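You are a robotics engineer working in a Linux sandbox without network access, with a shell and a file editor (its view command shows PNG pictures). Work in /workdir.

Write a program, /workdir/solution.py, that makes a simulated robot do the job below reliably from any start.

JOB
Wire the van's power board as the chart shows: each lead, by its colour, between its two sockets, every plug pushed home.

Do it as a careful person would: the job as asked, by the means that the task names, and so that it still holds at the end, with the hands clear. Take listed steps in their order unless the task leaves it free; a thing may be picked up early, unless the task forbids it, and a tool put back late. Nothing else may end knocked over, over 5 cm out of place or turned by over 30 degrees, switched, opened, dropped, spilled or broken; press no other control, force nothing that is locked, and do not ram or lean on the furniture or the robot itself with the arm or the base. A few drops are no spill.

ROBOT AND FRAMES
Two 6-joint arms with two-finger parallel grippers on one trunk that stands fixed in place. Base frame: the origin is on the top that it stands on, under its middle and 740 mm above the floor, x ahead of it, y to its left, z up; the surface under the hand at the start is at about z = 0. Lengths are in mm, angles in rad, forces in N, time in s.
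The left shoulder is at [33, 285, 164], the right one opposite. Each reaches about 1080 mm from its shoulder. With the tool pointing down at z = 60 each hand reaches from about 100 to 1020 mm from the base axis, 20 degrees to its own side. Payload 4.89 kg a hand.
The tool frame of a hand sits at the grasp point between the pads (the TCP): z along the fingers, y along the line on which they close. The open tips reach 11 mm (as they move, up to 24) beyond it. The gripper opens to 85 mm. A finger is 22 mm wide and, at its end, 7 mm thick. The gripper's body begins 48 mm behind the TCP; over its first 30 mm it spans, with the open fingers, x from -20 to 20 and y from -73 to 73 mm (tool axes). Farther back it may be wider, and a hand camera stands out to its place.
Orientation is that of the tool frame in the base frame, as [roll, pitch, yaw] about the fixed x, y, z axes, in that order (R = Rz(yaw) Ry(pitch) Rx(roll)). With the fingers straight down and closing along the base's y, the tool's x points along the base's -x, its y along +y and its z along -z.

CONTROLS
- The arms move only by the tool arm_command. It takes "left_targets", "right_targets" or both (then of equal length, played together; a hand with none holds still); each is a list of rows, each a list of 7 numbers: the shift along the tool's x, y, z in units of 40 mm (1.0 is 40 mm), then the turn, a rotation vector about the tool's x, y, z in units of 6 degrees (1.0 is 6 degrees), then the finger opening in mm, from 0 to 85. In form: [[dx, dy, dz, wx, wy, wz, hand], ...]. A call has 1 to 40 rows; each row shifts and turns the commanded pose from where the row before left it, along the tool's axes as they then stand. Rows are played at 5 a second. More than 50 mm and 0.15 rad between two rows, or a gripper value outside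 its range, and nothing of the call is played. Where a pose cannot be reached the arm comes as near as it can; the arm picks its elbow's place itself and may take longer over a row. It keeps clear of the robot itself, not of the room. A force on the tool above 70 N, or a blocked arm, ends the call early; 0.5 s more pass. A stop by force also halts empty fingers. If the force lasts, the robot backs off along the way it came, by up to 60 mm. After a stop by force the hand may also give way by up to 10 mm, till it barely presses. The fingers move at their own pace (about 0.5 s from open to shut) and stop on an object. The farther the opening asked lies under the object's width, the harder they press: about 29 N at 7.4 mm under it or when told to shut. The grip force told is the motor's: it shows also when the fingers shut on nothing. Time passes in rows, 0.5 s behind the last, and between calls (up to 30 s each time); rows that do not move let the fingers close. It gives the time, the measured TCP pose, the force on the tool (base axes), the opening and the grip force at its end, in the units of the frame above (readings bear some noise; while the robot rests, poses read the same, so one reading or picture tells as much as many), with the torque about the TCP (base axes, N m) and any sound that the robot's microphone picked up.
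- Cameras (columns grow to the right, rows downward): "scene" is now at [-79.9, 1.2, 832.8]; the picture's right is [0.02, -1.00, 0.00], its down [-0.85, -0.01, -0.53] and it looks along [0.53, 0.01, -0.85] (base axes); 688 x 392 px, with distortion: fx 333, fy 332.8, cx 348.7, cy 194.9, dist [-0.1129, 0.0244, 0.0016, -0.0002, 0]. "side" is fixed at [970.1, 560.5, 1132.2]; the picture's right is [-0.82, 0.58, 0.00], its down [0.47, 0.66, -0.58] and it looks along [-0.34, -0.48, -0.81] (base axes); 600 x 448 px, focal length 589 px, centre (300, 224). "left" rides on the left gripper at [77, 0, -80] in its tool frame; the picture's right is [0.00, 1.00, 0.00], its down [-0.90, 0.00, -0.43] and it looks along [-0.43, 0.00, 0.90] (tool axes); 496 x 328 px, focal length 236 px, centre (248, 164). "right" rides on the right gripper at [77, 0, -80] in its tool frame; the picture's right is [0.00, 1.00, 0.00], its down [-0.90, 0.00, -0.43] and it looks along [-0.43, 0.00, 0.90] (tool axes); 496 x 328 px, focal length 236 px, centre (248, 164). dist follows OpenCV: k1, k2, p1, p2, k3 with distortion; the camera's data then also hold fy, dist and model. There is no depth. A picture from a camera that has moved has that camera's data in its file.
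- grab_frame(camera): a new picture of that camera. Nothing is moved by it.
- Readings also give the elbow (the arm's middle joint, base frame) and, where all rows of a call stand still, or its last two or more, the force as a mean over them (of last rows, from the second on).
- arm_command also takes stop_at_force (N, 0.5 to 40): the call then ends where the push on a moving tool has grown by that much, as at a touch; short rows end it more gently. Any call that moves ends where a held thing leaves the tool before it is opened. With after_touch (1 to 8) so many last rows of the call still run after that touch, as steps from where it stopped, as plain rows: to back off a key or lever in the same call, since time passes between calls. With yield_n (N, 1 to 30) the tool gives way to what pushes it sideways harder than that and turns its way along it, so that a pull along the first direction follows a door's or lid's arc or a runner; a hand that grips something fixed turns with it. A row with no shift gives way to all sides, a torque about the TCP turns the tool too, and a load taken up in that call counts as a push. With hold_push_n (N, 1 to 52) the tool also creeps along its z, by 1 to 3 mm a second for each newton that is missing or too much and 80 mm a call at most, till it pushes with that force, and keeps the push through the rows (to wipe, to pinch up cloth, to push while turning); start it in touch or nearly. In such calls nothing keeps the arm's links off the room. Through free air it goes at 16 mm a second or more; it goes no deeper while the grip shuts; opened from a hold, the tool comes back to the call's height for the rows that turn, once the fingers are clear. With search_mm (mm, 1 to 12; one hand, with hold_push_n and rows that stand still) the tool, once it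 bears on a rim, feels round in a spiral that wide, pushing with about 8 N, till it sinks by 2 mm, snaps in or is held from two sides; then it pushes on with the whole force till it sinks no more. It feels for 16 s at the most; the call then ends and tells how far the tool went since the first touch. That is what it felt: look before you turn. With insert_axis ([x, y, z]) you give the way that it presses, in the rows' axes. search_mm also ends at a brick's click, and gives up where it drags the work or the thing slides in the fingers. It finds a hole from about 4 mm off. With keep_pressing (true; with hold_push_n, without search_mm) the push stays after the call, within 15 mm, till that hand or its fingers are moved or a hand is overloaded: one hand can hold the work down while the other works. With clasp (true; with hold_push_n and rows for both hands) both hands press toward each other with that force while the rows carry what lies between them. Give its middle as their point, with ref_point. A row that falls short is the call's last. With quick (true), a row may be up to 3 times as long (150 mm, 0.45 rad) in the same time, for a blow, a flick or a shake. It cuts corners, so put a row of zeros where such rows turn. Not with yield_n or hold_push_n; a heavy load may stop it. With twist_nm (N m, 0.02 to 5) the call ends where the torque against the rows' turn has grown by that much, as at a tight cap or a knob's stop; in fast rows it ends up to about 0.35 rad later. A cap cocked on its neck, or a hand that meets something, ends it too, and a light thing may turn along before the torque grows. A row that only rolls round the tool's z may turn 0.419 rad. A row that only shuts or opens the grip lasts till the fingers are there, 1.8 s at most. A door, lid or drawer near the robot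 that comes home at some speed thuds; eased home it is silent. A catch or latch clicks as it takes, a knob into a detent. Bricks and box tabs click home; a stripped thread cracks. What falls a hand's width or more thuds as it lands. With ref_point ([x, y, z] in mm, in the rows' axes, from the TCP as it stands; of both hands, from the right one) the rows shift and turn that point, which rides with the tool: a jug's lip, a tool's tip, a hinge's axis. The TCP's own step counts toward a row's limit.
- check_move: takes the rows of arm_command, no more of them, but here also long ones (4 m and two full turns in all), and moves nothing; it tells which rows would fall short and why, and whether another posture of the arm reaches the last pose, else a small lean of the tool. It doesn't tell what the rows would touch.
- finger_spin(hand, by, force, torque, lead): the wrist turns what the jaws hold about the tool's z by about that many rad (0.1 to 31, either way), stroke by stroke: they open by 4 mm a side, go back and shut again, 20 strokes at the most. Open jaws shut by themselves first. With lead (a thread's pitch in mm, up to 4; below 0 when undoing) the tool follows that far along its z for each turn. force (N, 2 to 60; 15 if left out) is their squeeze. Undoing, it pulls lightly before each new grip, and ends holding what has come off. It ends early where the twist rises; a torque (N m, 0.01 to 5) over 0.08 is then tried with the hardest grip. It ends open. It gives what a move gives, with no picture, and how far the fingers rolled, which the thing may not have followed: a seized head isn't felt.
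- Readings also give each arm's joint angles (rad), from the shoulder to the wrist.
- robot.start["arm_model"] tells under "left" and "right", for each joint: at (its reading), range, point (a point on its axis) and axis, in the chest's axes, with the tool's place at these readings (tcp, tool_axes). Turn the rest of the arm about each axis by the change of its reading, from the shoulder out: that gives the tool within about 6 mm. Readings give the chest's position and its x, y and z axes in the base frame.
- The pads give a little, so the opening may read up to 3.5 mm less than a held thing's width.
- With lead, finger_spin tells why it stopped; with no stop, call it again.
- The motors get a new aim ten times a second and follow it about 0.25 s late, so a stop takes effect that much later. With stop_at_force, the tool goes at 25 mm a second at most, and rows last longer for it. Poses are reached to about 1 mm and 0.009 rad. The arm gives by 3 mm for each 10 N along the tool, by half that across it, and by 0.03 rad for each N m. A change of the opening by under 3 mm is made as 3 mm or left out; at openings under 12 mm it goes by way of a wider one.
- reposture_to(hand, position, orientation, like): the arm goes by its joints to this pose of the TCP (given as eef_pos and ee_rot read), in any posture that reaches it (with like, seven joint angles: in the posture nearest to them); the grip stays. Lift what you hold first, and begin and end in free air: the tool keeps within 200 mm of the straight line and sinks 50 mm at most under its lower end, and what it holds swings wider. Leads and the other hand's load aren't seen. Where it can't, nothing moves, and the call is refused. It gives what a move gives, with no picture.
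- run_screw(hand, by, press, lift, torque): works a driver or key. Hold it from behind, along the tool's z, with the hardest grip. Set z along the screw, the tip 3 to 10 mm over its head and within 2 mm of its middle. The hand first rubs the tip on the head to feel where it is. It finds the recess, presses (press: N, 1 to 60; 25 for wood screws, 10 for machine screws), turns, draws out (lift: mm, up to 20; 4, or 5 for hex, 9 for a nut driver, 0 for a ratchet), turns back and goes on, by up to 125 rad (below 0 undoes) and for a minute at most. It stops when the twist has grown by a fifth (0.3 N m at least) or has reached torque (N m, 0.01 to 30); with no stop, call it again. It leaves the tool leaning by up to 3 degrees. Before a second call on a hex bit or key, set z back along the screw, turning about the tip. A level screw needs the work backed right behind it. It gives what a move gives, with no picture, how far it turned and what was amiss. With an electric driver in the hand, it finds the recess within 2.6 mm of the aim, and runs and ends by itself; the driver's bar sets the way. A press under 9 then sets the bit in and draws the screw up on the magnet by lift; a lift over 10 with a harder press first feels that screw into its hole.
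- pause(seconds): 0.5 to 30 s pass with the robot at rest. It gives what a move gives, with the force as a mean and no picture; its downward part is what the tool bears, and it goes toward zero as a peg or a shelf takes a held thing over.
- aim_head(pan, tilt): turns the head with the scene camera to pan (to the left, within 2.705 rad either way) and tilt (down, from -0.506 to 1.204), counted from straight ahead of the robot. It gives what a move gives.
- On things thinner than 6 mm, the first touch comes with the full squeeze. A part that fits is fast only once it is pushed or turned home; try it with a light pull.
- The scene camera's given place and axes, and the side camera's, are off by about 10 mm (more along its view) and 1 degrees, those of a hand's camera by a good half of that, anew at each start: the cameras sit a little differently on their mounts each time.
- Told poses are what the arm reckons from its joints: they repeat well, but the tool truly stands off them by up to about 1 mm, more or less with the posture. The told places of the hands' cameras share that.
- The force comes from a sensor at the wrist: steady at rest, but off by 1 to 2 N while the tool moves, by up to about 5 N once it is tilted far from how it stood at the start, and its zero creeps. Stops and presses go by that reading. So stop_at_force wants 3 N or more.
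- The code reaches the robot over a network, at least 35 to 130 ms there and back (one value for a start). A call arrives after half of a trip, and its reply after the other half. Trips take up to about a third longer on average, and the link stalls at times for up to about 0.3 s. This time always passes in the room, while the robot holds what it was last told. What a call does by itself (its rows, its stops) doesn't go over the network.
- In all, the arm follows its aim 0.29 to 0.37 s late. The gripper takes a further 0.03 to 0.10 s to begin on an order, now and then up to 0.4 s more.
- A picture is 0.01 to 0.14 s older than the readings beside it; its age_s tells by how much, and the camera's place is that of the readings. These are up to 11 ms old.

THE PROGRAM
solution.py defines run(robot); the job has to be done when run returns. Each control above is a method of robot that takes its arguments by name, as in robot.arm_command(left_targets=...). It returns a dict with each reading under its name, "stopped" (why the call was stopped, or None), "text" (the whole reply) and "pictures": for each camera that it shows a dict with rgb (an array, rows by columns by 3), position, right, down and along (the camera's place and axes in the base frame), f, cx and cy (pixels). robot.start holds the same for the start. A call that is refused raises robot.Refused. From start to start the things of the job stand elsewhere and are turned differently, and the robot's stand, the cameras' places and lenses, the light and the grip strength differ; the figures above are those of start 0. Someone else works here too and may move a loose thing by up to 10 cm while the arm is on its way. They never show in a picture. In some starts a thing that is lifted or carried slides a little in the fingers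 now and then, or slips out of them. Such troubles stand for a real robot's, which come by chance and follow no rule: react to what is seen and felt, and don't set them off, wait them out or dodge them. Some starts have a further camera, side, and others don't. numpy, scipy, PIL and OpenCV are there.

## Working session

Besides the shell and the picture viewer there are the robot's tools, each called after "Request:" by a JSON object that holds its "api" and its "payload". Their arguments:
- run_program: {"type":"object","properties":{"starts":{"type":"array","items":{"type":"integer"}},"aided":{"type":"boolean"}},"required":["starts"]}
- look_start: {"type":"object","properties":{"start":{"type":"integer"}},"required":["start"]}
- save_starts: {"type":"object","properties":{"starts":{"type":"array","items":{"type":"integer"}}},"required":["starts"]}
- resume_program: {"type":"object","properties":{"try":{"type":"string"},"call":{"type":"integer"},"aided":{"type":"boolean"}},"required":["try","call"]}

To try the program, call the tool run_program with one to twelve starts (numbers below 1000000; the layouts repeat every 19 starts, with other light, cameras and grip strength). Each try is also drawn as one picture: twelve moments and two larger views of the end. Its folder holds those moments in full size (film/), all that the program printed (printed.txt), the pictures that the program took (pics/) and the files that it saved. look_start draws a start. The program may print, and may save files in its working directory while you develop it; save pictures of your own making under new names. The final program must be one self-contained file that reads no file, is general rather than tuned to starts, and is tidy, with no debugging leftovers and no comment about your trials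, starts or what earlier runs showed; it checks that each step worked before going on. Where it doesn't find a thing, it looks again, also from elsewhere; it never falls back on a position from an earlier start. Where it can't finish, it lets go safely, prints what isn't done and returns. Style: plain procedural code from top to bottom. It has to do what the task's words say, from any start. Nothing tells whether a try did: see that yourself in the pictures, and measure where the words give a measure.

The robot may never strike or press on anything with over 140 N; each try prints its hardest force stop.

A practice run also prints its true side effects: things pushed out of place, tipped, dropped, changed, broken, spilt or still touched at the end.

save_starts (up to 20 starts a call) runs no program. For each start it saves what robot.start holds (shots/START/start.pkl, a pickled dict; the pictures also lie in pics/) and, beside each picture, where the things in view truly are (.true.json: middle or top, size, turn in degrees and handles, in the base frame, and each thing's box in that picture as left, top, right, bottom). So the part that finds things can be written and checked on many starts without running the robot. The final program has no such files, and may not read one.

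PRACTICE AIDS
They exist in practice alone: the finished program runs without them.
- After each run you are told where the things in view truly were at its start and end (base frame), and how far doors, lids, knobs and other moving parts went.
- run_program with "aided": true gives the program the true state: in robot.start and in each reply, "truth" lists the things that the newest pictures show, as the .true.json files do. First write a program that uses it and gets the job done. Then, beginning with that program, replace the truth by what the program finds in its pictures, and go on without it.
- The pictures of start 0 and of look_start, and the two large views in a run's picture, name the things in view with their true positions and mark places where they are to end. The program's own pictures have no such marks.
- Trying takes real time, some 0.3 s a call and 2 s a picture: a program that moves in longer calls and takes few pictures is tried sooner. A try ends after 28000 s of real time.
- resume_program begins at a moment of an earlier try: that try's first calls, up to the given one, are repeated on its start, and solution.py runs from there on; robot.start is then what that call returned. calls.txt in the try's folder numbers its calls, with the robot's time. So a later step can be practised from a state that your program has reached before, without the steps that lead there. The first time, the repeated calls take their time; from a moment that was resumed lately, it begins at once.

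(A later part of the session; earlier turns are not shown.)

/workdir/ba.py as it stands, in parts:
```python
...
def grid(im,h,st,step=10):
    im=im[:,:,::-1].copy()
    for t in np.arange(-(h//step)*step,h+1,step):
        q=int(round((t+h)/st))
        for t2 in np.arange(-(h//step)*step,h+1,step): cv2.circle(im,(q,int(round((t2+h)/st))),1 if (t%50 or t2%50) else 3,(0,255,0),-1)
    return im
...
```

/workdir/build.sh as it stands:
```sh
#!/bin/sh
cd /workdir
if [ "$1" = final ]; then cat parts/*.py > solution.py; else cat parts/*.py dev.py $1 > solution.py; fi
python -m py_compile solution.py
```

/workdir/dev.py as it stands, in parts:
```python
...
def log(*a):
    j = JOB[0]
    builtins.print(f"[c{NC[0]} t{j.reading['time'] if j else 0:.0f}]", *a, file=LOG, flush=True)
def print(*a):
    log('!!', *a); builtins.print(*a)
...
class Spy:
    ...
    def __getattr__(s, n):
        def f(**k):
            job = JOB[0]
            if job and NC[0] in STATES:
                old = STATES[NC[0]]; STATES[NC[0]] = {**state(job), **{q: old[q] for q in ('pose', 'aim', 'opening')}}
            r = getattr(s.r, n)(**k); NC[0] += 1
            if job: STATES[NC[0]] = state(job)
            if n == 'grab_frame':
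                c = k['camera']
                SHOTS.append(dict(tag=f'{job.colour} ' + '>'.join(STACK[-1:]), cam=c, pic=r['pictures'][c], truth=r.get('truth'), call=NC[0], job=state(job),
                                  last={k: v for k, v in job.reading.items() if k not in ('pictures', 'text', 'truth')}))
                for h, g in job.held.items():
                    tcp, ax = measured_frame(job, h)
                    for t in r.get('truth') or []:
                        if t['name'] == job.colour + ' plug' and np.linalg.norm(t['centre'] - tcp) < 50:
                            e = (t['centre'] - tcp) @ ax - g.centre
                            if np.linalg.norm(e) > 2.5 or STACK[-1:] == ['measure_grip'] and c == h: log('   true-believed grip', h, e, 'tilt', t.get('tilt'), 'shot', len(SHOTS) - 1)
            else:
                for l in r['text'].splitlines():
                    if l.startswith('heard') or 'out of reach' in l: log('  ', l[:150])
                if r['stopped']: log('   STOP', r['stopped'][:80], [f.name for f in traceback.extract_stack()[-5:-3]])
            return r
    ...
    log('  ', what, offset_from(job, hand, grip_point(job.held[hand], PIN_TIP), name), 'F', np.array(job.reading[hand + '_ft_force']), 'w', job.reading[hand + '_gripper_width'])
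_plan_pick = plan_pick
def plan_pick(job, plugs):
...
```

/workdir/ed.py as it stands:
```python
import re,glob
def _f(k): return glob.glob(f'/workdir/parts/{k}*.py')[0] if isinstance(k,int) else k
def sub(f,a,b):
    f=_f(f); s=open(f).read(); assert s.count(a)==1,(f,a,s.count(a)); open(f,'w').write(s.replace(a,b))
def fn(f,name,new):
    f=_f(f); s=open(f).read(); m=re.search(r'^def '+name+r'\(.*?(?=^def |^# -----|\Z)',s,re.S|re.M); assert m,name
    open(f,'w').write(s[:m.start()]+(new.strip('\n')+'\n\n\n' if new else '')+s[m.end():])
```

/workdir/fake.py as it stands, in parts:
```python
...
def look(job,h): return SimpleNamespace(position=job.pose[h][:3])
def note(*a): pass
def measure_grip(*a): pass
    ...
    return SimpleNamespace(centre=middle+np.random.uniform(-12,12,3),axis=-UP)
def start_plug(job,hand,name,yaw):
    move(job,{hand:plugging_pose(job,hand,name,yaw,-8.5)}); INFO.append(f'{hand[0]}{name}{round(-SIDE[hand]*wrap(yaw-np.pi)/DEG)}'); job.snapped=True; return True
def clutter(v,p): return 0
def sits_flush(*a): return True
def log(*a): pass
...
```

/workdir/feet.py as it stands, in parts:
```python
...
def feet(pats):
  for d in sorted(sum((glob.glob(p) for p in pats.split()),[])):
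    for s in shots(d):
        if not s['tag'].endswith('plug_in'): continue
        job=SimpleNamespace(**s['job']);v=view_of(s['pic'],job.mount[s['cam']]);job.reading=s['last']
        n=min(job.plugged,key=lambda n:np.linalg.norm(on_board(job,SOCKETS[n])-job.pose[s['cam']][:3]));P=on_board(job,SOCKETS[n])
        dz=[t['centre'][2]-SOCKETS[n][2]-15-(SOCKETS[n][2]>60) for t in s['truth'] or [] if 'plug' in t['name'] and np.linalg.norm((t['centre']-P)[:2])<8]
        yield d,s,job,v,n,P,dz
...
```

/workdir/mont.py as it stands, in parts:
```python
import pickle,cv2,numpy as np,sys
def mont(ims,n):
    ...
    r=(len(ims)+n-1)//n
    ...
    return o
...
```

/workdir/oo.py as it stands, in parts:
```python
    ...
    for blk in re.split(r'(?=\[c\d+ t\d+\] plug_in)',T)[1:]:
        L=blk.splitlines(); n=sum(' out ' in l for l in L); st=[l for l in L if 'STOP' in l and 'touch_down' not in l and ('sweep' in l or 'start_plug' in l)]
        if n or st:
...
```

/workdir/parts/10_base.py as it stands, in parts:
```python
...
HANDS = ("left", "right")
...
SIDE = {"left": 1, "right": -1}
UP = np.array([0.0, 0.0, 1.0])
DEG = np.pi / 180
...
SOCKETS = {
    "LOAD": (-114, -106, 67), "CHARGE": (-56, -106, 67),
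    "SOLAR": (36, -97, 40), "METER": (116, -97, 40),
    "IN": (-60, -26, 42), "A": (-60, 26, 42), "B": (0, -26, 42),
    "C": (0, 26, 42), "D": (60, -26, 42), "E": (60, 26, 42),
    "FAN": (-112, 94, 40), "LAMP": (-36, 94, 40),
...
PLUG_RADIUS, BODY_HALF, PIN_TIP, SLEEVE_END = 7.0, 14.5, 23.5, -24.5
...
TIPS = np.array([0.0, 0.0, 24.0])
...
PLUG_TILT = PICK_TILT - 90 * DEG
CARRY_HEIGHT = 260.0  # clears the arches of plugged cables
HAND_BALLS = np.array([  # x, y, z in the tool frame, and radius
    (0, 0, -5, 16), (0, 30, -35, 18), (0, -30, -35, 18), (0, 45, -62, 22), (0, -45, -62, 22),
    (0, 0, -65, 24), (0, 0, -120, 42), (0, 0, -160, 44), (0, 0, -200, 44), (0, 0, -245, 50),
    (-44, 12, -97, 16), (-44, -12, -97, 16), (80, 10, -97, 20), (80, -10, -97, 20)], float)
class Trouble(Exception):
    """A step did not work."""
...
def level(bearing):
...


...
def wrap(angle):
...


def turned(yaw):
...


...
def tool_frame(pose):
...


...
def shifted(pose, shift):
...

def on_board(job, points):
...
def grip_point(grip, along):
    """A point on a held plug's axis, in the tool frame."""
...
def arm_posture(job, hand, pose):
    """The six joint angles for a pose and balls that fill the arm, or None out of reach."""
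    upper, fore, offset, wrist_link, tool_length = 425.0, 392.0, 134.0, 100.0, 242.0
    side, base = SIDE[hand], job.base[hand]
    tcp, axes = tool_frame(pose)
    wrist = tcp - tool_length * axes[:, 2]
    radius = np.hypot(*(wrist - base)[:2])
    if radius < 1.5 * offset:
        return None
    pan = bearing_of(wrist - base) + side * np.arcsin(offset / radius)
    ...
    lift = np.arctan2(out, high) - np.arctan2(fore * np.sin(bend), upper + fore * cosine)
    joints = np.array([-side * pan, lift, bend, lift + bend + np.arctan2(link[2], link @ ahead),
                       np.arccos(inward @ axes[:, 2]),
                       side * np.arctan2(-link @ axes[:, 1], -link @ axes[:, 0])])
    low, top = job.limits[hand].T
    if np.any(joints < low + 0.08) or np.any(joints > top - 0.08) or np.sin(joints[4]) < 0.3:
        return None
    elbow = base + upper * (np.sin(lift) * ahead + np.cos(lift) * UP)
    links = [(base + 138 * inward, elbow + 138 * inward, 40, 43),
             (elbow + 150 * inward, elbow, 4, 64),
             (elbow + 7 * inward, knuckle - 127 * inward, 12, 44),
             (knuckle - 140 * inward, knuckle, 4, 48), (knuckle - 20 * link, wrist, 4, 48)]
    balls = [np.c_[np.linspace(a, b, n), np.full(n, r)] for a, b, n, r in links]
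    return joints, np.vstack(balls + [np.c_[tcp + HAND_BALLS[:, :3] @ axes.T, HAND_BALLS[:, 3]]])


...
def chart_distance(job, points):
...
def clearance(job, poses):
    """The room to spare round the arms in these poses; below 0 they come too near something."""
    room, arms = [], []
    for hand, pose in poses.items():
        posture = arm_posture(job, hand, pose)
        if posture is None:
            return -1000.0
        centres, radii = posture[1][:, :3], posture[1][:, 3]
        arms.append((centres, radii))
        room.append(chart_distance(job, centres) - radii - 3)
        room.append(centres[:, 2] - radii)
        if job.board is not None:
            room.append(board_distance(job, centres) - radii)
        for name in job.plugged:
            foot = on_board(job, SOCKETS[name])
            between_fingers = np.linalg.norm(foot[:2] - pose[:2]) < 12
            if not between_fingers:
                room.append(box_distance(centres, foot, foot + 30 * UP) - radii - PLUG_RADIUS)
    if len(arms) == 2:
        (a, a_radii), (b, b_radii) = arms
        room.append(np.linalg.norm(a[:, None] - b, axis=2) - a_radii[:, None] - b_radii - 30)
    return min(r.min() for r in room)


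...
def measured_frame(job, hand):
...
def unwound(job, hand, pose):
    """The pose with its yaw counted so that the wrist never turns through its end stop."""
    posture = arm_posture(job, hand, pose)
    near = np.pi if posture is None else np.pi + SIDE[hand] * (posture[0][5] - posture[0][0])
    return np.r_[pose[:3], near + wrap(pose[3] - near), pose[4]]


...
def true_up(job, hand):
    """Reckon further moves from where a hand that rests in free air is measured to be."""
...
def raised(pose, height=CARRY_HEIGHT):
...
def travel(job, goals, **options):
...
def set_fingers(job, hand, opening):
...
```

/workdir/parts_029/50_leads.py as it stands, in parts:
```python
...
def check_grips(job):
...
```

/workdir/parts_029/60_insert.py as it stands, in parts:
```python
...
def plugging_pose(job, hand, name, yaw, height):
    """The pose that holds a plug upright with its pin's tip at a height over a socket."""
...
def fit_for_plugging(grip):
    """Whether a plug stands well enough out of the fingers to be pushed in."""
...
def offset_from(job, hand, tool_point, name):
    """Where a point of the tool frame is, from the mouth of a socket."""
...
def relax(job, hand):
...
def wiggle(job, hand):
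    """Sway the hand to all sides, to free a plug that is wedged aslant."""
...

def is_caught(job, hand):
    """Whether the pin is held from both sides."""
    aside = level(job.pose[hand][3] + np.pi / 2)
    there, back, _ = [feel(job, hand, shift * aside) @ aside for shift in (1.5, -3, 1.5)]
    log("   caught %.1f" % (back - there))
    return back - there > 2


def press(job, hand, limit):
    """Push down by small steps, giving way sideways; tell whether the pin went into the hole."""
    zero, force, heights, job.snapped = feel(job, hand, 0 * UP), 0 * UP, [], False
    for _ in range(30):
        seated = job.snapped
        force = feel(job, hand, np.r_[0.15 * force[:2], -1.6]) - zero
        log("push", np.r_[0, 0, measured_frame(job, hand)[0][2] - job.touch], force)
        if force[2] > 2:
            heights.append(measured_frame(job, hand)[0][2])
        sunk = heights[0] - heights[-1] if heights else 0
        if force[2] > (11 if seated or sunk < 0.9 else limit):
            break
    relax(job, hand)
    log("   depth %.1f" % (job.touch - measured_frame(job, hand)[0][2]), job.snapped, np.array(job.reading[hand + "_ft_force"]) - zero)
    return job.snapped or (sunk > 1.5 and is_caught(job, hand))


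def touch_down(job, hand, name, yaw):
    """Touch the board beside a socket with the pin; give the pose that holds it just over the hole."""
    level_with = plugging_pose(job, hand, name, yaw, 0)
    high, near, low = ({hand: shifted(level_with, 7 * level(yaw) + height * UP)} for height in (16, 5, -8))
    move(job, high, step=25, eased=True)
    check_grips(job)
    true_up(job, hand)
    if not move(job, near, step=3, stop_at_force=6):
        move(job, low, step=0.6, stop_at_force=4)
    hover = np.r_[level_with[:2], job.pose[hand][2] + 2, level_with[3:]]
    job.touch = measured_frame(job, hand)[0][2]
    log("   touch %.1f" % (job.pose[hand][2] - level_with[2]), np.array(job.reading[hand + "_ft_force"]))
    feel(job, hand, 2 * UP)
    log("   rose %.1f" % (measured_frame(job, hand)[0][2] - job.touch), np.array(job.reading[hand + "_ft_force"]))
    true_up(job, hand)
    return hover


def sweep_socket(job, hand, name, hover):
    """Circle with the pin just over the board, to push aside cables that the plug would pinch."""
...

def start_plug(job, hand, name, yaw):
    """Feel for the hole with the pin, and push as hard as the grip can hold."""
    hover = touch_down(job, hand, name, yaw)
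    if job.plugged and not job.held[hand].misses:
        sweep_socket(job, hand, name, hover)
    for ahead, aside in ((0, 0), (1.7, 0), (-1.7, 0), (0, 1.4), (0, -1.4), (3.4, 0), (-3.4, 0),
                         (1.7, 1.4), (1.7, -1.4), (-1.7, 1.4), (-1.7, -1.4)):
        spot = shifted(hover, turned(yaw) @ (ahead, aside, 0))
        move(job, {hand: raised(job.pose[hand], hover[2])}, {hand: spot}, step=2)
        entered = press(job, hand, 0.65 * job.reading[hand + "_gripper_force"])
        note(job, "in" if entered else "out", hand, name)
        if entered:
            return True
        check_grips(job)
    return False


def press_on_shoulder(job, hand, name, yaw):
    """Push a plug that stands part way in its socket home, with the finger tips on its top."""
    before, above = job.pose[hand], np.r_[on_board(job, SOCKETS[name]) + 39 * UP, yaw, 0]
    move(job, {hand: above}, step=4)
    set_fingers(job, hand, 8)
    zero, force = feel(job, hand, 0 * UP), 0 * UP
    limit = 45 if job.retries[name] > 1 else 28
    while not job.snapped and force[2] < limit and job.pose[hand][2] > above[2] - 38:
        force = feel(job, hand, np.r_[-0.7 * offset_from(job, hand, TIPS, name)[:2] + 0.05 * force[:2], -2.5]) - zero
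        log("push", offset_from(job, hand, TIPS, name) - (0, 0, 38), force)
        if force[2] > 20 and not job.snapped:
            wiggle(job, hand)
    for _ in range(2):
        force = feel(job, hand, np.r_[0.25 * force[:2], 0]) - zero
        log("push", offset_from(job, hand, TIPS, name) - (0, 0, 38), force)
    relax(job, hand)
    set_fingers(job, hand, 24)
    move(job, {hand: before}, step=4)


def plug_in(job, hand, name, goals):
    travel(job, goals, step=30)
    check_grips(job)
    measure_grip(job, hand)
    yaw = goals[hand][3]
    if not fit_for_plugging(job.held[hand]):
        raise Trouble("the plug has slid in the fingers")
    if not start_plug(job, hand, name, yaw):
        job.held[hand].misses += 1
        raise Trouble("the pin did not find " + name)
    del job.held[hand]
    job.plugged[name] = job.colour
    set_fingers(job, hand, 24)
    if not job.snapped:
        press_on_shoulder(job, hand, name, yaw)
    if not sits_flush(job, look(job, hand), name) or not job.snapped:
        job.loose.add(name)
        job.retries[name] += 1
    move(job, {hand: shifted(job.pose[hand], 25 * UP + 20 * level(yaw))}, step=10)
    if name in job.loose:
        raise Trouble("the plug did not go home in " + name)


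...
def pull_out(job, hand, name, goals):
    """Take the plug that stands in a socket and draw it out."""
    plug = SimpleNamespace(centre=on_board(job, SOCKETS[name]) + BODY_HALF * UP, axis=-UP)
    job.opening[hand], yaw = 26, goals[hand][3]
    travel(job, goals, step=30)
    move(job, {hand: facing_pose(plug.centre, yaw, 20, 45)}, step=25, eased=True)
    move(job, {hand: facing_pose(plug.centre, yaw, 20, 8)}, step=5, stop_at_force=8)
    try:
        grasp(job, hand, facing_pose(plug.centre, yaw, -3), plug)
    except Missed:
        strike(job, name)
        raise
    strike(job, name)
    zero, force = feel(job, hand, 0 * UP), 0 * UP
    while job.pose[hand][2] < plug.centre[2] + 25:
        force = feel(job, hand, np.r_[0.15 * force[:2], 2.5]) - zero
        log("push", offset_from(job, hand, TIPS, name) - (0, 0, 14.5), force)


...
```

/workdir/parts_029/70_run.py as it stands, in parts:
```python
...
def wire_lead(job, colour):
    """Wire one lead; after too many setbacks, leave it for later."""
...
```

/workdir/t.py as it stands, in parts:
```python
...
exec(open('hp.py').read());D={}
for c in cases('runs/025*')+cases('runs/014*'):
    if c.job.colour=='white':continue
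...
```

```bash
cd /workdir && cat > fp.py <<'E'
exec(open('load.py').read())
np.set_printoptions(precision=0)
St=pickle.load(open('runs/029_start130/states.pkl','rb'));job=SimpleNamespace(**St[627])
st=pickle.load(open('shots/130/start.pkl','rb'));m=st['arm_model']['right']
def pts(m,q):
    P=np.vstack([m['point'],m['tcp']]).astype(float);A=np.array(m['axis'],float)
    for i in range(7):
        R=Rotation.from_rotvec(A[i]*(q[i]-m['at'][i])).as_matrix()
        P[i+1:]=P[i]+(P[i+1:]-P[i])@R.T;A[i+1:]=A[i+1:]@R.T
    return P+st['chest position']
P=pts(m,[-0.021, -0.199, 0.0, 2.571, 2.463, 1.035, -1.391]);print(P)
for i in range(7): print(i,[round(chart_distance(job,np.linspace(P[i],P[k],100)).min()) for k in range(i+1,8)])
for f in glob.glob('shots/130/pics/*.true.json'):
    print([t for t in json.load(open(f))['things'] if 'plug' not in t['name'] and 'lead' not in t['name']])
ims=[cv2.imread(f) for f in sorted(glob.glob('shots/130/pics/*scene.png')+glob.glob('shots/16/pics/*side.png')+glob.glob('shots/130/pics/*side.png')+glob.glob('shots/111/pics/*side.png')+glob.glob('shots/149/pics/*side.png'))[:2]]
cv2.imwrite('v/a.png',np.hstack([cv2.copyMakeBorder(i,0,448-i.shape[0],0,0,0) for i in ims]))
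E
python fp.py; ls runs/029_start130/film | head -30 | tr '\n' ' '
```

```text
[[  60. -420.  164.]
 [  63. -282.  164.]
 [  63. -282.  164.]
 [ -24. -411.  581.]
 [ 249. -417.  299.]
 [ 251. -290.  299.]
 [ 360. -241.  223.]
 [ 373. -169.  101.]]
0 [134, 134, 138, 59, 0, 0, 0]
1 [134, 117, 5, 0, 0, 0]
2 [117, 5, 0, 0, 0]
3 [99, 85, 102, 57]
4 [86, 99, 87]
5 [92, 92]
6 [106]
[]
[]
[]
[]
00_0s.png 01_47s.png 02_95s.png 03_139s.png 04_199s.png 05_292s.png 06_418s.png 07_579s.png 08_800s.png 09_942s.png 10_1114s.png 11_1248s.png 
```

View /workdir/v/a.png

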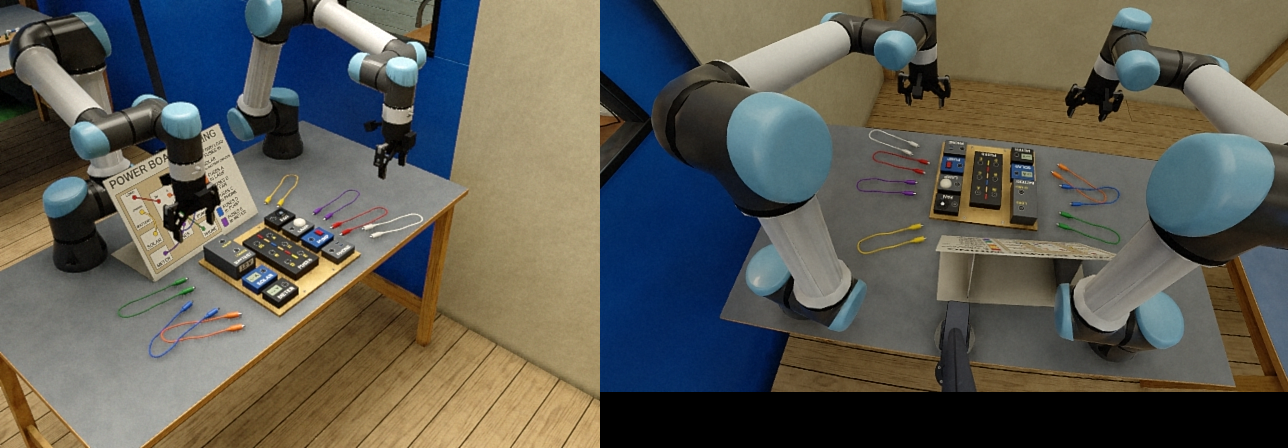

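```bash
cd /workdir && cat > fp.py <<'E'
exec(open('load.py').read())
np.set_printoptions(precision=0)
import matplotlib; matplotlib.use('Agg'); import matplotlib.pyplot as plt
fig,ax=plt.subplots(1,3,figsize=(15,5))
for d in sorted(glob.glob('runs/029*')+glob.glob('runs/014*')+glob.glob('runs/025*')):
    St=pickle.load(open(d+'/states.pkl','rb'));last={}
    for k,s in St.items():
        job=SimpleNamespace(**s)
        if job.wiring is None: continue
        for h in HANDS:
            hit=(d,k,h) in (('runs/029_start130',627,'right'),('runs/014_start16',539,'right'))
            if not hit and h in last and np.linalg.norm(last[h]-job.pose[h])<4: continue
            last[h]=job.pose[h];p=arm_posture(job,h,job.pose[h])
            if p is None: continue
            b=p[1];L=(b[:,:3]-np.r_[job.chart[:2],0])@turned(job.chart[2])
            for a,sl in zip(ax,(np.s_[44:60],np.s_[60:64],np.s_[70:74])):
                q=L[sl];q=q[(abs(q[:,1])<210)&(q[:,0]<80)&(q[:,2]<400)]
                a.plot(q[:,0],q[:,2],'ro' if hit else 'b.',ms=6 if hit else 2,zorder=3 if hit else 1)
for a,t in zip(ax,('forearm+wrist1','wrist2','hand')): a.plot([0,-153],[0,265],'k');a.set_aspect(1);a.set_title(t);a.grid()
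plt.savefig('v/a.png',dpi=70)
E
python fp.py
```

```text
Traceback (most recent call last):
  File "/workdir/fp.py", line 3, in <module>
    import matplotlib; matplotlib.use('Agg'); import matplotlib.pyplot as plt
    ^^^^^^^^^^^^^^^^^
ModuleNotFoundError: No module named 'matplotlib'
```

View /workdir/v/a.png

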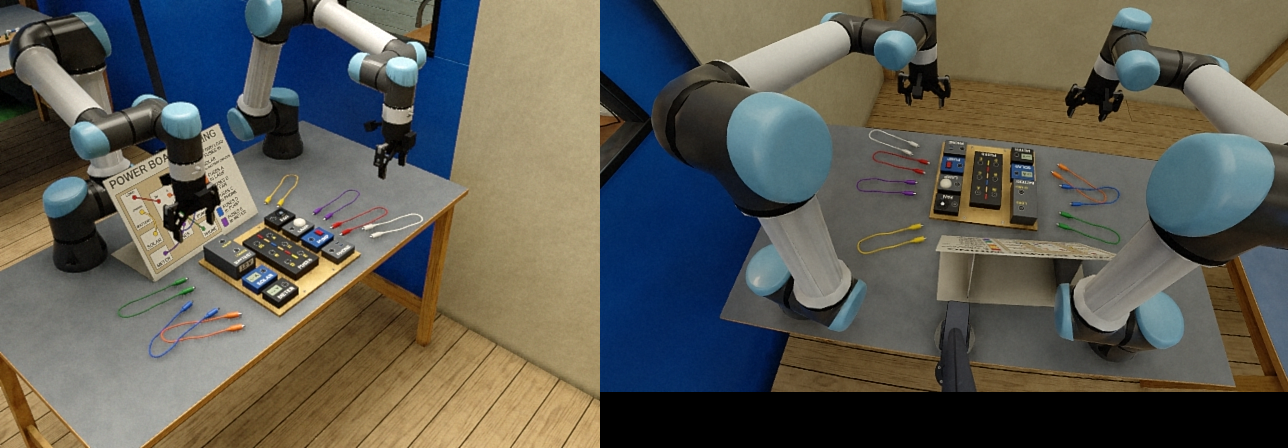

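```bash
cd /workdir && python - <<'E'
s=open('fp.py').read()
s=s.replace("import matplotlib; matplotlib.use('Agg'); import matplotlib.pyplot as plt\nfig,ax=plt.subplots(1,3,figsize=(15,5))","ax=[np.full((420,340,3),255,np.uint8) for _ in range(3)];H=[]")
s=s.replace("a.plot(q[:,0],q[:,2],'ro' if hit else 'b.',ms=6 if hit else 2,zorder=3 if hit else 1)","[H.append((a,(int(u[0])+250,410-int(u[2])))) if hit else cv2.circle(a,(int(u[0])+250,410-int(u[2])),1,(255,0,0),-1) for u in q]")
s=s[:s.index("for a,t in")]+"""for a,u in H: cv2.circle(a,u,3,(0,0,255),-1)
for a in ax: cv2.line(a,(250,410),(97,145),(0,0,0),2)
cv2.imwrite('v/a.png',np.hstack(ax))"""
open('fp.py','w').write(s)
E
python fp.py
```

```text
(no output)
```

View /workdir/v/a.png

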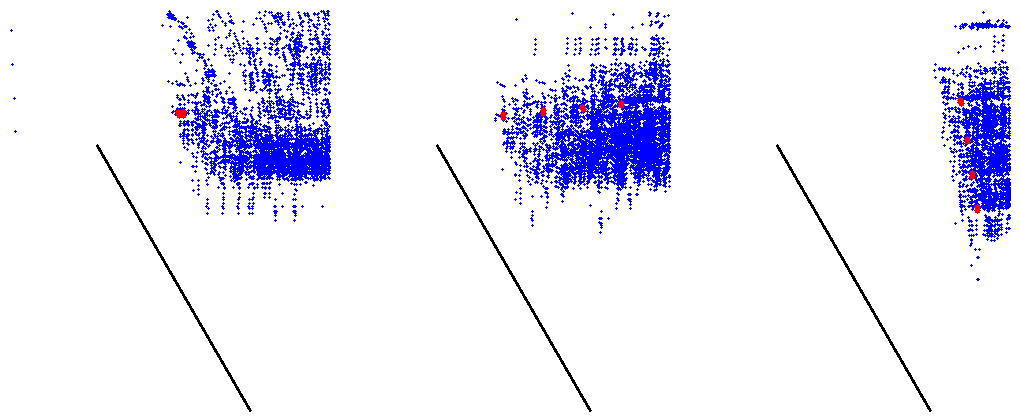

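```bash
cd /workdir && cat > fp.py <<'E'
import sys;sys.argv=['x']
exec(open('feet.py').read())
import re
A={True:[],False:[]}
for d,s,job,v,n,P,dz in feet('runs/029*'):
    S_=bool(re.search(r'press_on_shoulder \w+ \w+ '+n+' ',open(d+'/log.txt').read()))
    for t in s['truth']:
        if 'plug' in t['name'] and np.linalg.norm((t['centre']-P)[:2])<8: A[S_].append((int(t['centre'][2]-SOCKETS[n][2]-15),t.get('tilt'))); ex=t
from collections import Counter
print(ex);print(sorted(Counter(A[True]).items()));print(sorted(Counter(A[False]).items()))
E
python fp.py
```

```text
{'name': 'red plug', 'centre': [375.0, -55.0, 82.0], 'size': [14.0, 14.0, 48.0], 'yaw': 123.0, 'tilt': 2, 'foot_top_z': [57.0, 107.0]}
[((0, 0), 2), ((0, 1), 3), ((0, 2), 4), ((0, 3), 1), ((0, 4), 1), ((1, 0), 1), ((1, 1), 3), ((1, 2), 2), ((1, 3), 2)]
[((0, 0), 27), ((0, 1), 52), ((0, 2), 14), ((0, 3), 5), ((0, 4), 2), ((1, 2), 1)]
```

```bash
cd /workdir && cat > e.py <<'E'
exec(open('ed.py').read())
sub(1,'(knuckle - 20 * link, wrist, 4, 48)','(knuckle - 60 * link, wrist, 5, 48)')
fn(4,'sits_flush','')
sub(1,'CARRY_HEIGHT = 260.0  # clears the arches of plugged cables\n','''CARRY_HEIGHT = 260.0  # clears the arches of plugged cables
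HOVER_HEIGHT = 2.0  # of the pin over the board before it is pushed in
HOME_DEPTH = 7.9  # a pin that is not this far in has something under its plug
''')
fn(6,'is_caught','''
def is_caught(job, hand):
    """Whether the pin is held from both sides."""
    aside = level(job.pose[hand][3] + np.pi / 2)
    there, back, _ = [feel(job, hand, shift * aside) @ aside for shift in (1.5, -3, 1.5)]
    return back - there > 3
''')
fn(6,'press','''
def press(job, hand, limit):
    """Push down by small steps, giving way sideways; tell whether the pin went into the hole."""
    zero, force, heights, job.snapped = feel(job, hand, 0 * UP), 0 * UP, [], False
    for _ in range(30):
        seated = job.snapped
        force = feel(job, hand, np.r_[0.15 * force[:2], -1.6]) - zero
        if force[2] > 2:
            heights.append(measured_frame(job, hand)[0][2])
        sunk = heights[0] - heights[-1] if heights else 0
        if force[2] > (11 if seated or sunk < 0.9 else limit):
            break
    relax(job, hand)
    return job.snapped or (sunk > 1.5 and is_caught(job, hand))
''')
fn(6,'touch_down','''
def touch_down(job, hand, name, yaw):
    """Touch the board beside a socket with the pin; give the pose that holds it just over the hole."""
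    mouth = plugging_pose(job, hand, name, yaw, 0)
    high, near, low = ({hand: shifted(mouth, 7 * level(yaw) + height * UP)} for height in (16, 5, -8))
    move(job, high, step=25, eased=True)
    check_grips(job)
    true_up(job, hand)
    if not move(job, near, step=3, stop_at_force=6):
        move(job, low, step=0.6, stop_at_force=4)
    feel(job, hand, HOVER_HEIGHT * UP)
    true_up(job, hand)
    return np.r_[mouth[:2], job.pose[hand][2], mouth[3:]]
''')
fn(6,'start_plug','''
def start_plug(job, hand, name, yaw):
    """Feel for the hole and push as hard as the grip can hold; give how far the pin went in."""
    hover = touch_down(job, hand, name, yaw)
    if job.plugged and not job.held[hand].misses:
        sweep_socket(job, hand, name, hover)
    for ahead, aside in ((0, 0), (1.7, 0), (-1.7, 0), (0, 1.4), (0, -1.4), (3.4, 0), (-3.4, 0),
                         (1.7, 1.4), (1.7, -1.4), (-1.7, 1.4), (-1.7, -1.4)):
        spot = shifted(hover, turned(yaw) @ (ahead, aside, 0))
        move(job, {hand: raised(job.pose[hand], hover[2])}, {hand: spot}, step=2)
        check_grips(job)
        if press(job, hand, 0.65 * job.reading[hand + "_gripper_force"]):
            return tool_frame(hover)[0][2] - HOVER_HEIGHT - measured_frame(job, hand)[0][2]
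    job.held[hand].misses += 1
    raise Trouble("the pin did not find " + name)
''')
fn(6,'press_on_shoulder','''
def press_on_shoulder(job, hand, name, yaw):
    """Push a plug that is part way in home, with the finger tips on its top; give how far it is in."""
    before, above = job.pose[hand], np.r_[on_board(job, SOCKETS[name]) + 39 * UP, yaw, 0]
    move(job, {hand: above}, step=4)
    set_fingers(job, hand, 8)
    zero, force = feel(job, hand, 0 * UP), 0 * UP
    limit = 45 if job.retries[name] > 1 else 28
    while not job.snapped and force[2] < limit and job.pose[hand][2] > above[2] - 38:
        centring = 0.05 * force[:2] - 0.7 * offset_from(job, hand, TIPS, name)[:2]
        force = feel(job, hand, np.r_[centring, -2.5]) - zero
        if force[2] > 20 and not job.snapped:
            wiggle(job, hand)
    for _ in range(2):
        force = feel(job, hand, np.r_[0.25 * force[:2], -1.2 * (force[2] < 24)]) - zero
    depth = BODY_HALF + PIN_TIP - offset_from(job, hand, TIPS, name)[2]
    relax(job, hand)
    set_fingers(job, hand, 24)
    move(job, {hand: before}, step=4)
    return depth
''')
fn(6,'plug_in','''
def plug_in(job, hand, name, goals):
    """Push a held plug home, which both its snap and its depth have to show."""
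    travel(job, goals, step=30)
    check_grips(job)
    measure_grip(job, hand)
    yaw = goals[hand][3]
    if not fit_for_plugging(job.held[hand]):
        raise Trouble("the plug has slid in the fingers")
    depth = start_plug(job, hand, name, yaw)
    del job.held[hand]
    job.plugged[name] = job.colour
    set_fingers(job, hand, 24)
    if not job.snapped:
        depth = press_on_shoulder(job, hand, name, yaw)
    move(job, {hand: shifted(job.pose[hand], 25 * UP + 20 * level(yaw))}, step=10)
    if not job.snapped or depth < HOME_DEPTH - 0.3 * job.retries[name]:
        job.loose.add(name)
        job.retries[name] += 1
        raise Trouble("the plug did not go home in " + name)
''')
sub(6,'''        log("push", offset_from(job, hand, TIPS, name) - (0, 0, 14.5), force)
''','')
s=open('dev.py').read()
i=s.index('def note(');j=s.index('_plan_pick = ')
s=s[:i]+'''_feel, _move, _press, _touch_down, _start_plug, _shoulder = feel, move, press, touch_down, start_plug, press_on_shoulder
D = SimpleNamespace(name=None, touch=0, zero=0)
def feel(job, hand, shift):
    f = _feel(job, hand, shift); who = traceback.extract_stack()[-2].name
    if not np.any(shift) and who != 'relax' and D.who != (who, D.n): D.zero = f; D.who = (who, D.n)
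    elif who == 'press': log('push', np.r_[0, 0, measured_frame(job, hand)[0][2] - D.touch], f - D.zero)
    elif who in ('press_on_shoulder', 'pull_out'):
        n = min(SOCKETS, key=lambda n: np.linalg.norm(offset_from(job, hand, TIPS, n)[:2]))
        log('push', offset_from(job, hand, TIPS, n) - (0, 0, 38 if who[1] == 'r' else 14.5), f - D.zero)
    elif who in ('is_caught', '<listcomp>'): log('   caught', f)
    return f
D.who = None; D.n = 0
def move(job, *a, **k):
    if traceback.extract_stack()[-2].name == 'plug_in': look(job, *a[0])
    return _move(job, *a, **k)
def touch_down(job, hand, name, yaw):
    h = _touch_down(job, hand, name, yaw); D.name, D.touch = name, tool_frame(h)[0][2] - 2
    log('   touch %.1f' % (h[2] - 2 - plugging_pose(job, hand, name, yaw, 0)[2])); return h
def press(job, hand, limit):
    D.n += 1; r = _press(job, hand, limit)
    log('  ', 'in' if r else 'out', offset_from(job, hand, grip_point(job.held[hand], PIN_TIP), D.name), 'w', job.reading[hand + '_gripper_width']); return r
def start_plug(job, *a):
    d = _start_plug(job, *a); log('   depth %.1f' % d, job.snapped); return d
def press_on_shoulder(job, *a):
    d = _shoulder(job, *a); log('   Sdepth %.1f' % d, job.snapped); return d
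'''+s[j:]
s=s.replace("if r['stopped']: log('   STOP', r['stopped'][:80], [f.name for f in traceback.extract_stack()[-5:-3]])","if r['stopped'] and k.get('stop_at_force') != 4: log('   STOP', r['stopped'][:80], [f.name for f in traceback.extract_stack()[-6:-3]])")
open('dev.py','w').write(s)
E
python e.py; sed -i "s/job.snapped=True; return True/job.snapped=True; return 9/" fake.py; (python fake.py 0 1 4 5 6 > o1.txt & python fake.py 7 8 13 14 16 > o2.txt; wait); cut -c1-300 o1.txt o2.txt; cat mkres.py e1.py; grep -n "log(\|note(" parts/*.py
```

```text
0 -50.0 pu:l60[lE60, rMETER60] gr:r60[rC60, lPHONE60] ye:l60[lSOLAR60, rCHARGE60] or:r60[rA60, lLAMP60] bl:r60[rD60, lPUMP60] wh:l60[rB60, lFAN80] re:l60[lIN60, rLOAD60] sim 469 192 cpu 15
1 -50.0 pu:l60[lE60, rMETER60] gr:r0[rC60, lPHONE60] ye:l60[lSOLAR60, rCHARGE60] or:r60[rA120, lLAMP60] bl:r60[rD60, lPUMP60] wh:l60[rB60, lFAN80] re:l60[lIN60, rLOAD80] sim 499 203 cpu 17
4 50.0 pu:l60[lE60, rMETER60] gr:r30[rC60, lPHONE60] ye:l0[lSOLAR60, rCHARGE60] or:r0[rA60, lLAMP60] bl:r30[rD60, lPUMP60] wh:l60[rB60, lFAN60] re:l60[lIN60, rLOAD100] sim 538 231 cpu 19
5 50.0 pu:l60[lE60, rMETER60] gr:r30[rC60, lPHONE60] ye:l60[lSOLAR60, rCHARGE60] or:r0[rA60, lLAMP60] bl:r30[rD60, lPUMP60] wh:l60[rB60, lFAN60] re:l60[lIN60, rLOAD100] sim 523 222 cpu 15
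6 50.0 pu:l60[lE60, rMETER60] gr:r30[rC60, lPHONE60] ye:l60[lSOLAR60, rCHARGE80] or:r60[rA60, lLAMP60] bl:r60[rD60, lPUMP60] wh:l60[rB60, lFAN60] re:l60[lIN60, rLOAD100] sim 498 203 cpu 12
7 -50.0 pu:l60[lE60, rMETER60] gr:r60[rC60, lPHONE60] ye:l60[lSOLAR60, rCHARGE60] or:r60[rA60, lLAMP80] bl:r60[rD60, lPUMP60] wh:l60[rB60, lFAN100] re:l60[lIN80, rLOAD60] sim 477 193 cpu 16
8 -100.0 pu:l60[lE60, rMETER60] gr:r60[rC60, lPHONE60] ye:l60[lSOLAR60, rCHARGE60] or:r60[rA60, lLAMP60] bl:r60[rD60, lPUMP60] wh:l60[rB60, lFAN80] re:l60[lIN60, rLOAD60] sim 473 193 cpu 14
13 -150.0 pu:l60[lE60, rMETER20] gr:r-20[rC60, lPHONE60] ye:l30[lSOLAR60, rCHARGE60] or:l210[rA120, lLAMP60] bl:r-20[rD60, lPUMP60] wh:l60[rB60, lFAN60] re:l60[lIN60, rLOAD80] sim 551 233 cpu 16
14 0.0 pu:l60[lE60, rMETER60] gr:r60[rC60, lPHONE60] ye:l60[lSOLAR60, rCHARGE60] or:r60[rA60, lLAMP60] bl:r60[rD60, lPUMP60] wh:l60[rB60, lFAN80] re:l60[lIN60, rLOAD60] sim 473 192 cpu 15
16 -50.0 pu:l60[lE60, rMETER60] gr:r0[rC60, lPHONE60] ye:l0[lSOLAR60, rCHARGE80] or:r0[rA120, lLAMP60] bl:r0[rD60, lPUMP60] wh:l60[rB60, lFAN60] re:l60[lIN60, rLOAD100] sim 540 231 cpu 17
# usage: mkres.py RUN CALL [RUN CALL ...] expfile  -> solution.py that restores the job and calls exp(job)
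import sys,pickle,base64,os
A=sys.argv[1:-1];ST=[(int(n),pickle.load(open(f'runs/{r}/states.pkl','rb'))[int(n)]) for r,n in zip(A[::2],A[1::2])]
open('/tmp/res.py','w').write(f'''
import base64
def _run(robot):
    job=new_job(robot); ST=pickle.loads(base64.b64decode({base64.b64encode(pickle.dumps(ST))!r}))
    n,st=min(ST,key=lambda s:sum(np.linalg.norm(s[1]['pose'][h][:3]-job.pose[h][:3]) for h in HANDS))
    vars(job).update(st); NC[0]=n
    exp(job)
'''+open(sys.argv[-1]).read())
os.system('./build.sh /tmp/res.py')
SWEEP=1
def exp(job):
    global sweep_socket, measure_grip
    if not SWEEP: sweep_socket=lambda *a:None
    measure_grip=lambda *a:None
    free=[n for n in job.wiring[job.colour] if n not in job.plugged]
    h,name=min(itertools.product(job.held,free),key=lambda p:np.linalg.norm((job.pose[p[0]][:3]-on_board(job,SOCKETS[p[1]]))[:2]))
    try: plug_in(job,h,name,dict(job.pose))
    except Trouble as t: print(t)
parts/40_plugs.py:38:        red, green, blue = cv2.split(np.log(cv2.GaussianBlur(view.rgb + np.float32(25), (0, 0), 0.6)))
parts/60_insert.py:56:    log("   seen-believed", seen.centre - grip.centre, "pin", grip_point(seen, PIN_TIP) - pin, "angle %.0f>%.0f" % (grip.angle / DEG, seen.angle / DEG), plug.scores * 100)
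```

```bash
cd /workdir && cat > e.py <<'E'
exec(open('ed.py').read())
sub(1,'(knuckle - 60 * link, wrist, 5, 48)','(heel, wrist, 4, 48)')
sub(1,'''    links = [(base''','''    heel = knuckle - 20 * link
    links = [(base''')
sub(1,'''    return joints, np.vstack(balls + [np.c_[tcp + HAND_BALLS[:, :3] @ axes.T, HAND_BALLS[:, 3]]])''',
'''    balls = np.vstack(balls + [np.c_[tcp + HAND_BALLS[:, :3] @ axes.T, HAND_BALLS[:, 3]]])
    return SimpleNamespace(joints=joints, centres=balls[:, :3], radii=balls[:, 3], heel=heel)''')
sub(1,'"""The six joint angles for a pose and balls that fill the arm, or None out of reach."""','"""The joint angles for a pose, balls that fill the arm and the wrist\'s heel; None out of reach."""')
sub(1,'posture[1][:, :3], posture[1][:, 3]','posture.centres, posture.radii')
sub(1,'''        room.append(centres[:, 2] - radii)
''','''        room.append(chart_distance(job, posture.heel) - 82)
        room.append(centres[:, 2] - radii)
''')
sub(1,'(posture[0][5] - posture[0][0])','(posture.joints[5] - posture.joints[0])')
E
python e.py; python - <<'E'
import pickle,glob,re
CH={}
for d in sorted(glob.glob('/workdir/runs/0[12]*/states.pkl')):
    s=list(pickle.load(open(d,'rb')).values())[-1]
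    if s.get('wiring'): CH[int(re.search(r'start(\d+)',d)[1])%19]=tuple(round(float(x),2) for x in s['chart'])
s=open('/workdir/fake.py').read();open('/workdir/fake.py','w').write(re.sub(r'CH=\{.*\}','CH='+repr(CH),s));print(len(CH))
E
(python fake.py 0 1 2 3 4 5 6 7 8 > o1.txt & python fake.py 9 10 11 12 13 14 15 16 17 18 > o2.txt; wait); cat o1.txt o2.txt | sed 's/[lr][A-Z]*60,\? \?//g; s/\[\]//g'
```

```text
19
0 -50.0 pu: gr: ye: or: bl: wh:[lFAN80] re: sim 477 193 cpu 17
1 -50.0 pu: gr:r0 ye: or:[rA120, ] bl: wh:[lFAN80] re:[rLOAD80] sim 498 203 cpu 18
2 -50.0 pu: gr:r0 ye: or:[CLR-1000:hoist:179>travel:353, ] bl: wh:[lFAN80] re:[rLOAD80] sim 489 204 cpu 17
3 50.0 pu: gr: ye:l0 or: bl: wh: re:[rLOAD100] sim 496 204 cpu 18
4 50.0 pu: gr:r30 ye:l0 or:r0 bl:r30 wh: re:[rLOAD100] sim 539 231 cpu 20
5 50.0 pu: gr:r30 ye: or:r0 bl:r30 wh: re:[rLOAD80] sim 523 222 cpu 19
6 50.0 pu: gr:r0 ye: or: bl: wh: re:[rLOAD100] sim 498 203 cpu 18
7 -50.0 pu: gr: ye: or: bl: wh:[lFAN100] re: sim 475 193 cpu 17
8 -100.0 pu: gr: ye: or: bl: wh:[lFAN80] re: sim 474 194 cpu 17
9 50.0 pu: gr: ye: or: bl: wh:[lFAN80] re:[lIN80, rLOAD80] sim 482 194 cpu 16
10 -50.0 pu: gr:r0 ye: or:r0[rA120, ] bl:r0 wh:[lFAN80] re:[rLOAD100] sim 518 221 cpu 13
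11 -50.0 pu: gr: ye: or:[rA120, ] bl: wh:[lFAN80] re:[rLOAD80] sim 479 193 cpu 18
12 50.0 pu: gr:r0 ye: or: bl: wh: re:[lIN80, rLOAD80] sim 498 204 cpu 18
13 -150.0 pu:[rMETER20] gr:r-20 ye:l30 or:r225[rA120, ] bl:r-20 wh:[lFAN80] re:[rLOAD80] sim 533 231 cpu 20
14 0.0 pu: gr: ye: or: bl: wh:[lFAN80] re:[rLOAD80] sim 474 192 cpu 17
15 -50.0 pu: gr: ye: or: bl: wh:[lFAN100] re: sim 478 193 cpu 17
16 -50.0 pu: gr:r0 ye:l0[rCHARGE80] or:r0[rA120, ] bl:r0 wh: re:[rLOAD100] sim 540 231 cpu 21
17 -100.0 pu: gr:r-20 ye:[rCHARGE80] or:r-20[rA120, ] bl:r0 wh:[lFAN80] re:[rLOAD100] sim 520 220 cpu 20
18 50.0 pu: gr: ye:[rCHARGE80] or:r30[rA120, ] bl: wh: re:[rLOAD100] sim 492 201 cpu 17
```

```bash
cd /workdir && cat > fp.py <<'E'
exec(open('load.py').read())
np.set_printoptions(precision=0)
for d in sorted(glob.glob('runs/029*')+glob.glob('runs/014*6')):
    St=pickle.load(open(d+'/states.pkl','rb'));o=[];Y=[];prev={}
    for k,s in St.items():
        job=SimpleNamespace(**s)
        if job.wiring is None: continue
        for n in set(job.plugged)-set(prev):
            h=min(HANDS,key=lambda h:job.pose[h][2]);y=round(-SIDE[h]*wrap(job.pose[h][3]-np.pi)/DEG/10)*10
            if y!=60: Y.append(f'{n}{y}')
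        prev=job.plugged
        for h in HANDS:
            p=arm_posture(job,h,job.pose[h])
            if p: o.append((round(float(chart_distance(job,p.heel))),k,h,job.colour,int(job.pose[h][2]),str((p.heel-np.r_[job.chart[:2],0])@turned(job.chart[2]))))
    print(d[5:],Y,min(o))
E
python fp.py
```

```text
014_start16 ['LOAD80'] (67, 102, 'right', 'green', 1, '[ -77. -154.  267.]')
014_start6 ['LOAD80'] (75, 525, 'right', 'red', 72, '[ -73. -190.  277.]')
029_start101 ['LOAD80'] (75, 110, 'right', 'green', 6, '[ -80. -275.  215.]')
029_start108 ['METER40', 'A120', 'LOAD80'] (78, 611, 'left', 'white', 51, '[-40. 222. 225.]')
029_start12 [] (56, 557, 'right', 'red', 75, '[ -85. -175.  259.]')
029_start126 [] (52, 125, 'right', 'green', 6, '[ -95. -258.  207.]')
029_start129 ['FAN80'] (64, 500, 'left', 'white', 46, '[-67. 187. 244.]')
029_start13 ['METER20', 'A120', 'LOAD80'] (66, 129, 'right', 'green', 4, '[ -62. -222.  237.]')
029_start130 ['LOAD80'] (64, 318, 'right', 'orange', 49, '[-49. -47. 214.]')
029_start131 ['LOAD80'] (72, 508, 'left', 'white', 39, '[-75. 268. 215.]')
029_start133 [] (51, 504, 'left', 'white', 48, '[-72. 187. 228.]')
029_start14 [] (64, 475, 'left', 'white', 51, '[-67. 232. 236.]')
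029_start142 [] (62, 548, 'right', 'red', 82, '[ -83. -209.  268.]')
029_start18 ['LOAD100'] (59, 262, 'right', 'yellow', 81, '[ -86. -152.  267.]')
```

```bash
cd /workdir && cat > fp.py <<'E'
exec(open('load.py').read())
np.set_printoptions(precision=0)
R=[];T=[]
for d in sorted(glob.glob('runs/029*')+glob.glob('runs/014*')+glob.glob('runs/025*')):
    St=pickle.load(open(d+'/states.pkl','rb'));last={}
    for k,s in St.items():
        job=SimpleNamespace(**s)
        if job.wiring is None: continue
        for h in HANDS:
            hit=(d,k,h) in (('runs/029_start130',628,'right'),('runs/014_start16',540,'right'))
            if not hit and h in last and np.linalg.norm(last[h]-job.pose[h])<3: continue
            last[h]=job.pose[h];p=arm_posture(job,h,job.pose[h])
            if p is None: continue
            c=p.centres;D=chart_distance(job,c)
            f=[D[:40].min(),D[44:56].min(),D[56:60].min(),D[60:64].min(),D[64:].min(),chart_distance(job,np.linspace(c[44],c[59],30)).min(),chart_distance(job,np.linspace(c[44],c[63],30)).min(),chart_distance(job,np.linspace(c[0],c[44],30)).min(),-p.joints[2]*100]
            R.append(f);T.append((d[5:],k,h[0],job.colour))
            if hit: print('HIT',np.array(f))
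R=np.array(R)
for i,n in enumerate('upper fore w1 w2 hand el-kn el-wr sh-el bend'.split()):
    seen={}
    for j in np.argsort(R[:,i]):
        seen.setdefault((T[j][0],T[j][3][:2]),round(R[j,i]))
        if len(seen)>5: break
    print(n,seen)
E
python fp.py
```

```text
HIT [ 116.   97.   85.   72.   87.   83.  141.  118. -257.]
HIT [ 115.   95.   85.   70.   84.   82.  141.  117. -258.]
upper {('025_start13', 'gr'): 46, ('029_start13', 'or'): 47, ('025_start13', 'ye'): 47, ('014_start17', 'or'): 47, ('029_start108', 'gr'): 47, ('014_start13', 'or'): 47}
fore {('025_start14', 'wh'): 80, ('014_start16', 'gr'): 95, ('029_start130', 're'): 95, ('025_start18', 'or'): 96, ('014_start16', 're'): 96, ('029_start130', 'ye'): 102}
w1 {('014_start13', 'or'): 60, ('025_start18', 'or'): 60, ('029_start126', 'gr'): 63, ('025_start12', 'gr'): 64, ('029_start142', 'ye'): 66, ('025_start1', 're'): 68}
w2 {('014_start13', 'or'): 40, ('025_start18', 'or'): 41, ('029_start133', 'wh'): 52, ('029_start126', 'gr'): 52, ('025_start12', 'gr'): 54, ('014_start9', 're'): 55}
hand {('025_start14', 'wh'): 22, ('029_start142', 'ye'): 34, ('025_start18', 'gr'): 34, ('029_start18', 'gr'): 34, ('025_start10', 'gr'): 35, ('014_start13', 'ye'): 36}
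el-kn {('014_start13', 'or'): 60, ('025_start18', 'or'): 60, ('029_start126', 'gr'): 63, ('025_start12', 'gr'): 64, ('029_start142', 'ye'): 66, ('025_start1', 're'): 68}
el-wr {('029_start142', 'ye'): 109, ('029_start130', 'ye'): 131, ('014_start16', 'gr'): 135, ('025_start10', 'gr'): 137, ('014_start13', 'or'): 140, ('029_start130', 're'): 141}
sh-el {('029_start13', 'or'): 47, ('014_start13', 'or'): 51, ('025_start13', 'or'): 51, ('014_start17', 'or'): 51, ('029_start131', 'or'): 52, ('014_start16', 'or'): 53}
bend {('014_start8', 'ye'): -278, ('029_start126', 'gr'): -277, ('025_start12', 'gr'): -276, ('025_start14', 'wh'): -275, ('029_start142', 'ye'): -275, ('025_start18', 'ye'): -274}
```

```bash
cd /workdir && cat > e.py <<'E'
exec(open('ed.py').read())
sub(1,'(heel, wrist, 4, 48)','(knuckle - 20 * link, wrist, 4, 48)')
sub(1,'''    heel = knuckle - 20 * link
''','')
sub(1,'''    balls = [np.c_[np.linspace(a, b, n), np.full(n, r)] for a, b, n, r in links]
    balls = np.vstack(balls + [np.c_[tcp + HAND_BALLS[:, :3] @ axes.T, HAND_BALLS[:, 3]]])
    return SimpleNamespace(joints=joints, centres=balls[:, :3], radii=balls[:, 3], heel=heel)''',
'''    rows = [np.c_[np.linspace(a, b, n), np.full(n, r)] for a, b, n, r in links]
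    balls = np.vstack(rows + [np.c_[tcp + HAND_BALLS[:, :3] @ axes.T, HAND_BALLS[:, 3]]])
    return SimpleNamespace(joints=joints, centres=balls[:, :3], radii=balls[:, 3], forearm=rows[2][:, :3])''')
sub(1,'"""The joint angles for a pose, balls that fill the arm and the wrist\'s heel; None out of reach."""','"""The six joint angles for a pose and balls that fill the arm, or None out of reach."""')
sub(1,'chart_distance(job, posture.heel) - 82','chart_distance(job, posture.forearm) - 108')
E
python e.py
(python fake.py 0 1 2 3 4 5 6 7 8 > o1.txt & python fake.py 9 10 11 12 13 14 15 16 17 18 > o2.txt; wait); cat o1.txt o2.txt | sed 's/[lr][A-Z]*60,\? \?//g; s/\[\]//g; s/ [a-z][a-z]: / /g;s/ [a-z][a-z]: / /g; s/ cpu.*//'
```

```text
0 -50.0 or: sim 473 193
1 -50.0 gr:r0 wh: sim 491 203
2 -50.0 gr:r0 wh: sim 492 204
3 50.0 ye:l0 re:[rLOAD80] sim 495 204
4 50.0 gr:r30 ye:l0 or:r0 bl:r30 re:[rLOAD80] sim 538 231
5 50.0 gr:r30 or:r0 bl:r30 re:[rLOAD80] sim 523 222
6 50.0 gr:r30 wh: re:[rLOAD80] sim 497 203
7 -50.0 or: wh:[lFAN80] sim 474 193
8 -100.0 or: sim 476 194
9 50.0 or: sim 474 194
10 -50.0 gr:r0 or:r0 bl:r0 re:[rLOAD80] sim 518 221
11 -50.0 or: wh:[lFAN80] sim 477 194
12 50.0 gr:r30 wh: sim 496 204
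13 -150.0 pu:[rMETER20] gr:r-20 ye:l30 or:r225 bl:r-20 re:[rLOAD80] sim 529 231
14 0.0 or: sim 470 192
15 -50.0 or: wh:[lFAN80] sim 476 193
16 -50.0 gr:r0 ye:l0[rCHARGE80] or:r0 bl:r0 re:[rLOAD100] sim 537 231
17 -100.0 gr:r0 or:r-20 bl:r0 re:[rLOAD80] sim 518 220
18 50.0 ye:[rCHARGE80] or:r30 re:[rLOAD100] sim 489 201
```

```bash
cd /workdir && cat > e1.py <<'E'
def exp(job):
    global sweep_socket, measure_grip
    keep=sweep_socket, measure_grip
    sweep_socket=measure_grip=lambda *a:None
    free=[n for n in job.wiring[job.colour] if n not in job.plugged]
    h,name=min(itertools.product(job.held,free),key=lambda p:np.linalg.norm((job.pose[p[0]][:3]-on_board(job,SOCKETS[p[1]]))[:2]))
    try: plug_in(job,h,name,dict(job.pose))
    except Trouble as t: print(t)
    sweep_socket, measure_grip=keep
    wire_lead(job,job.colour)
E
python mkres.py 014_start9 262 014_start3 380 014_start16 501 e1.py
```

```text
(no output)
```

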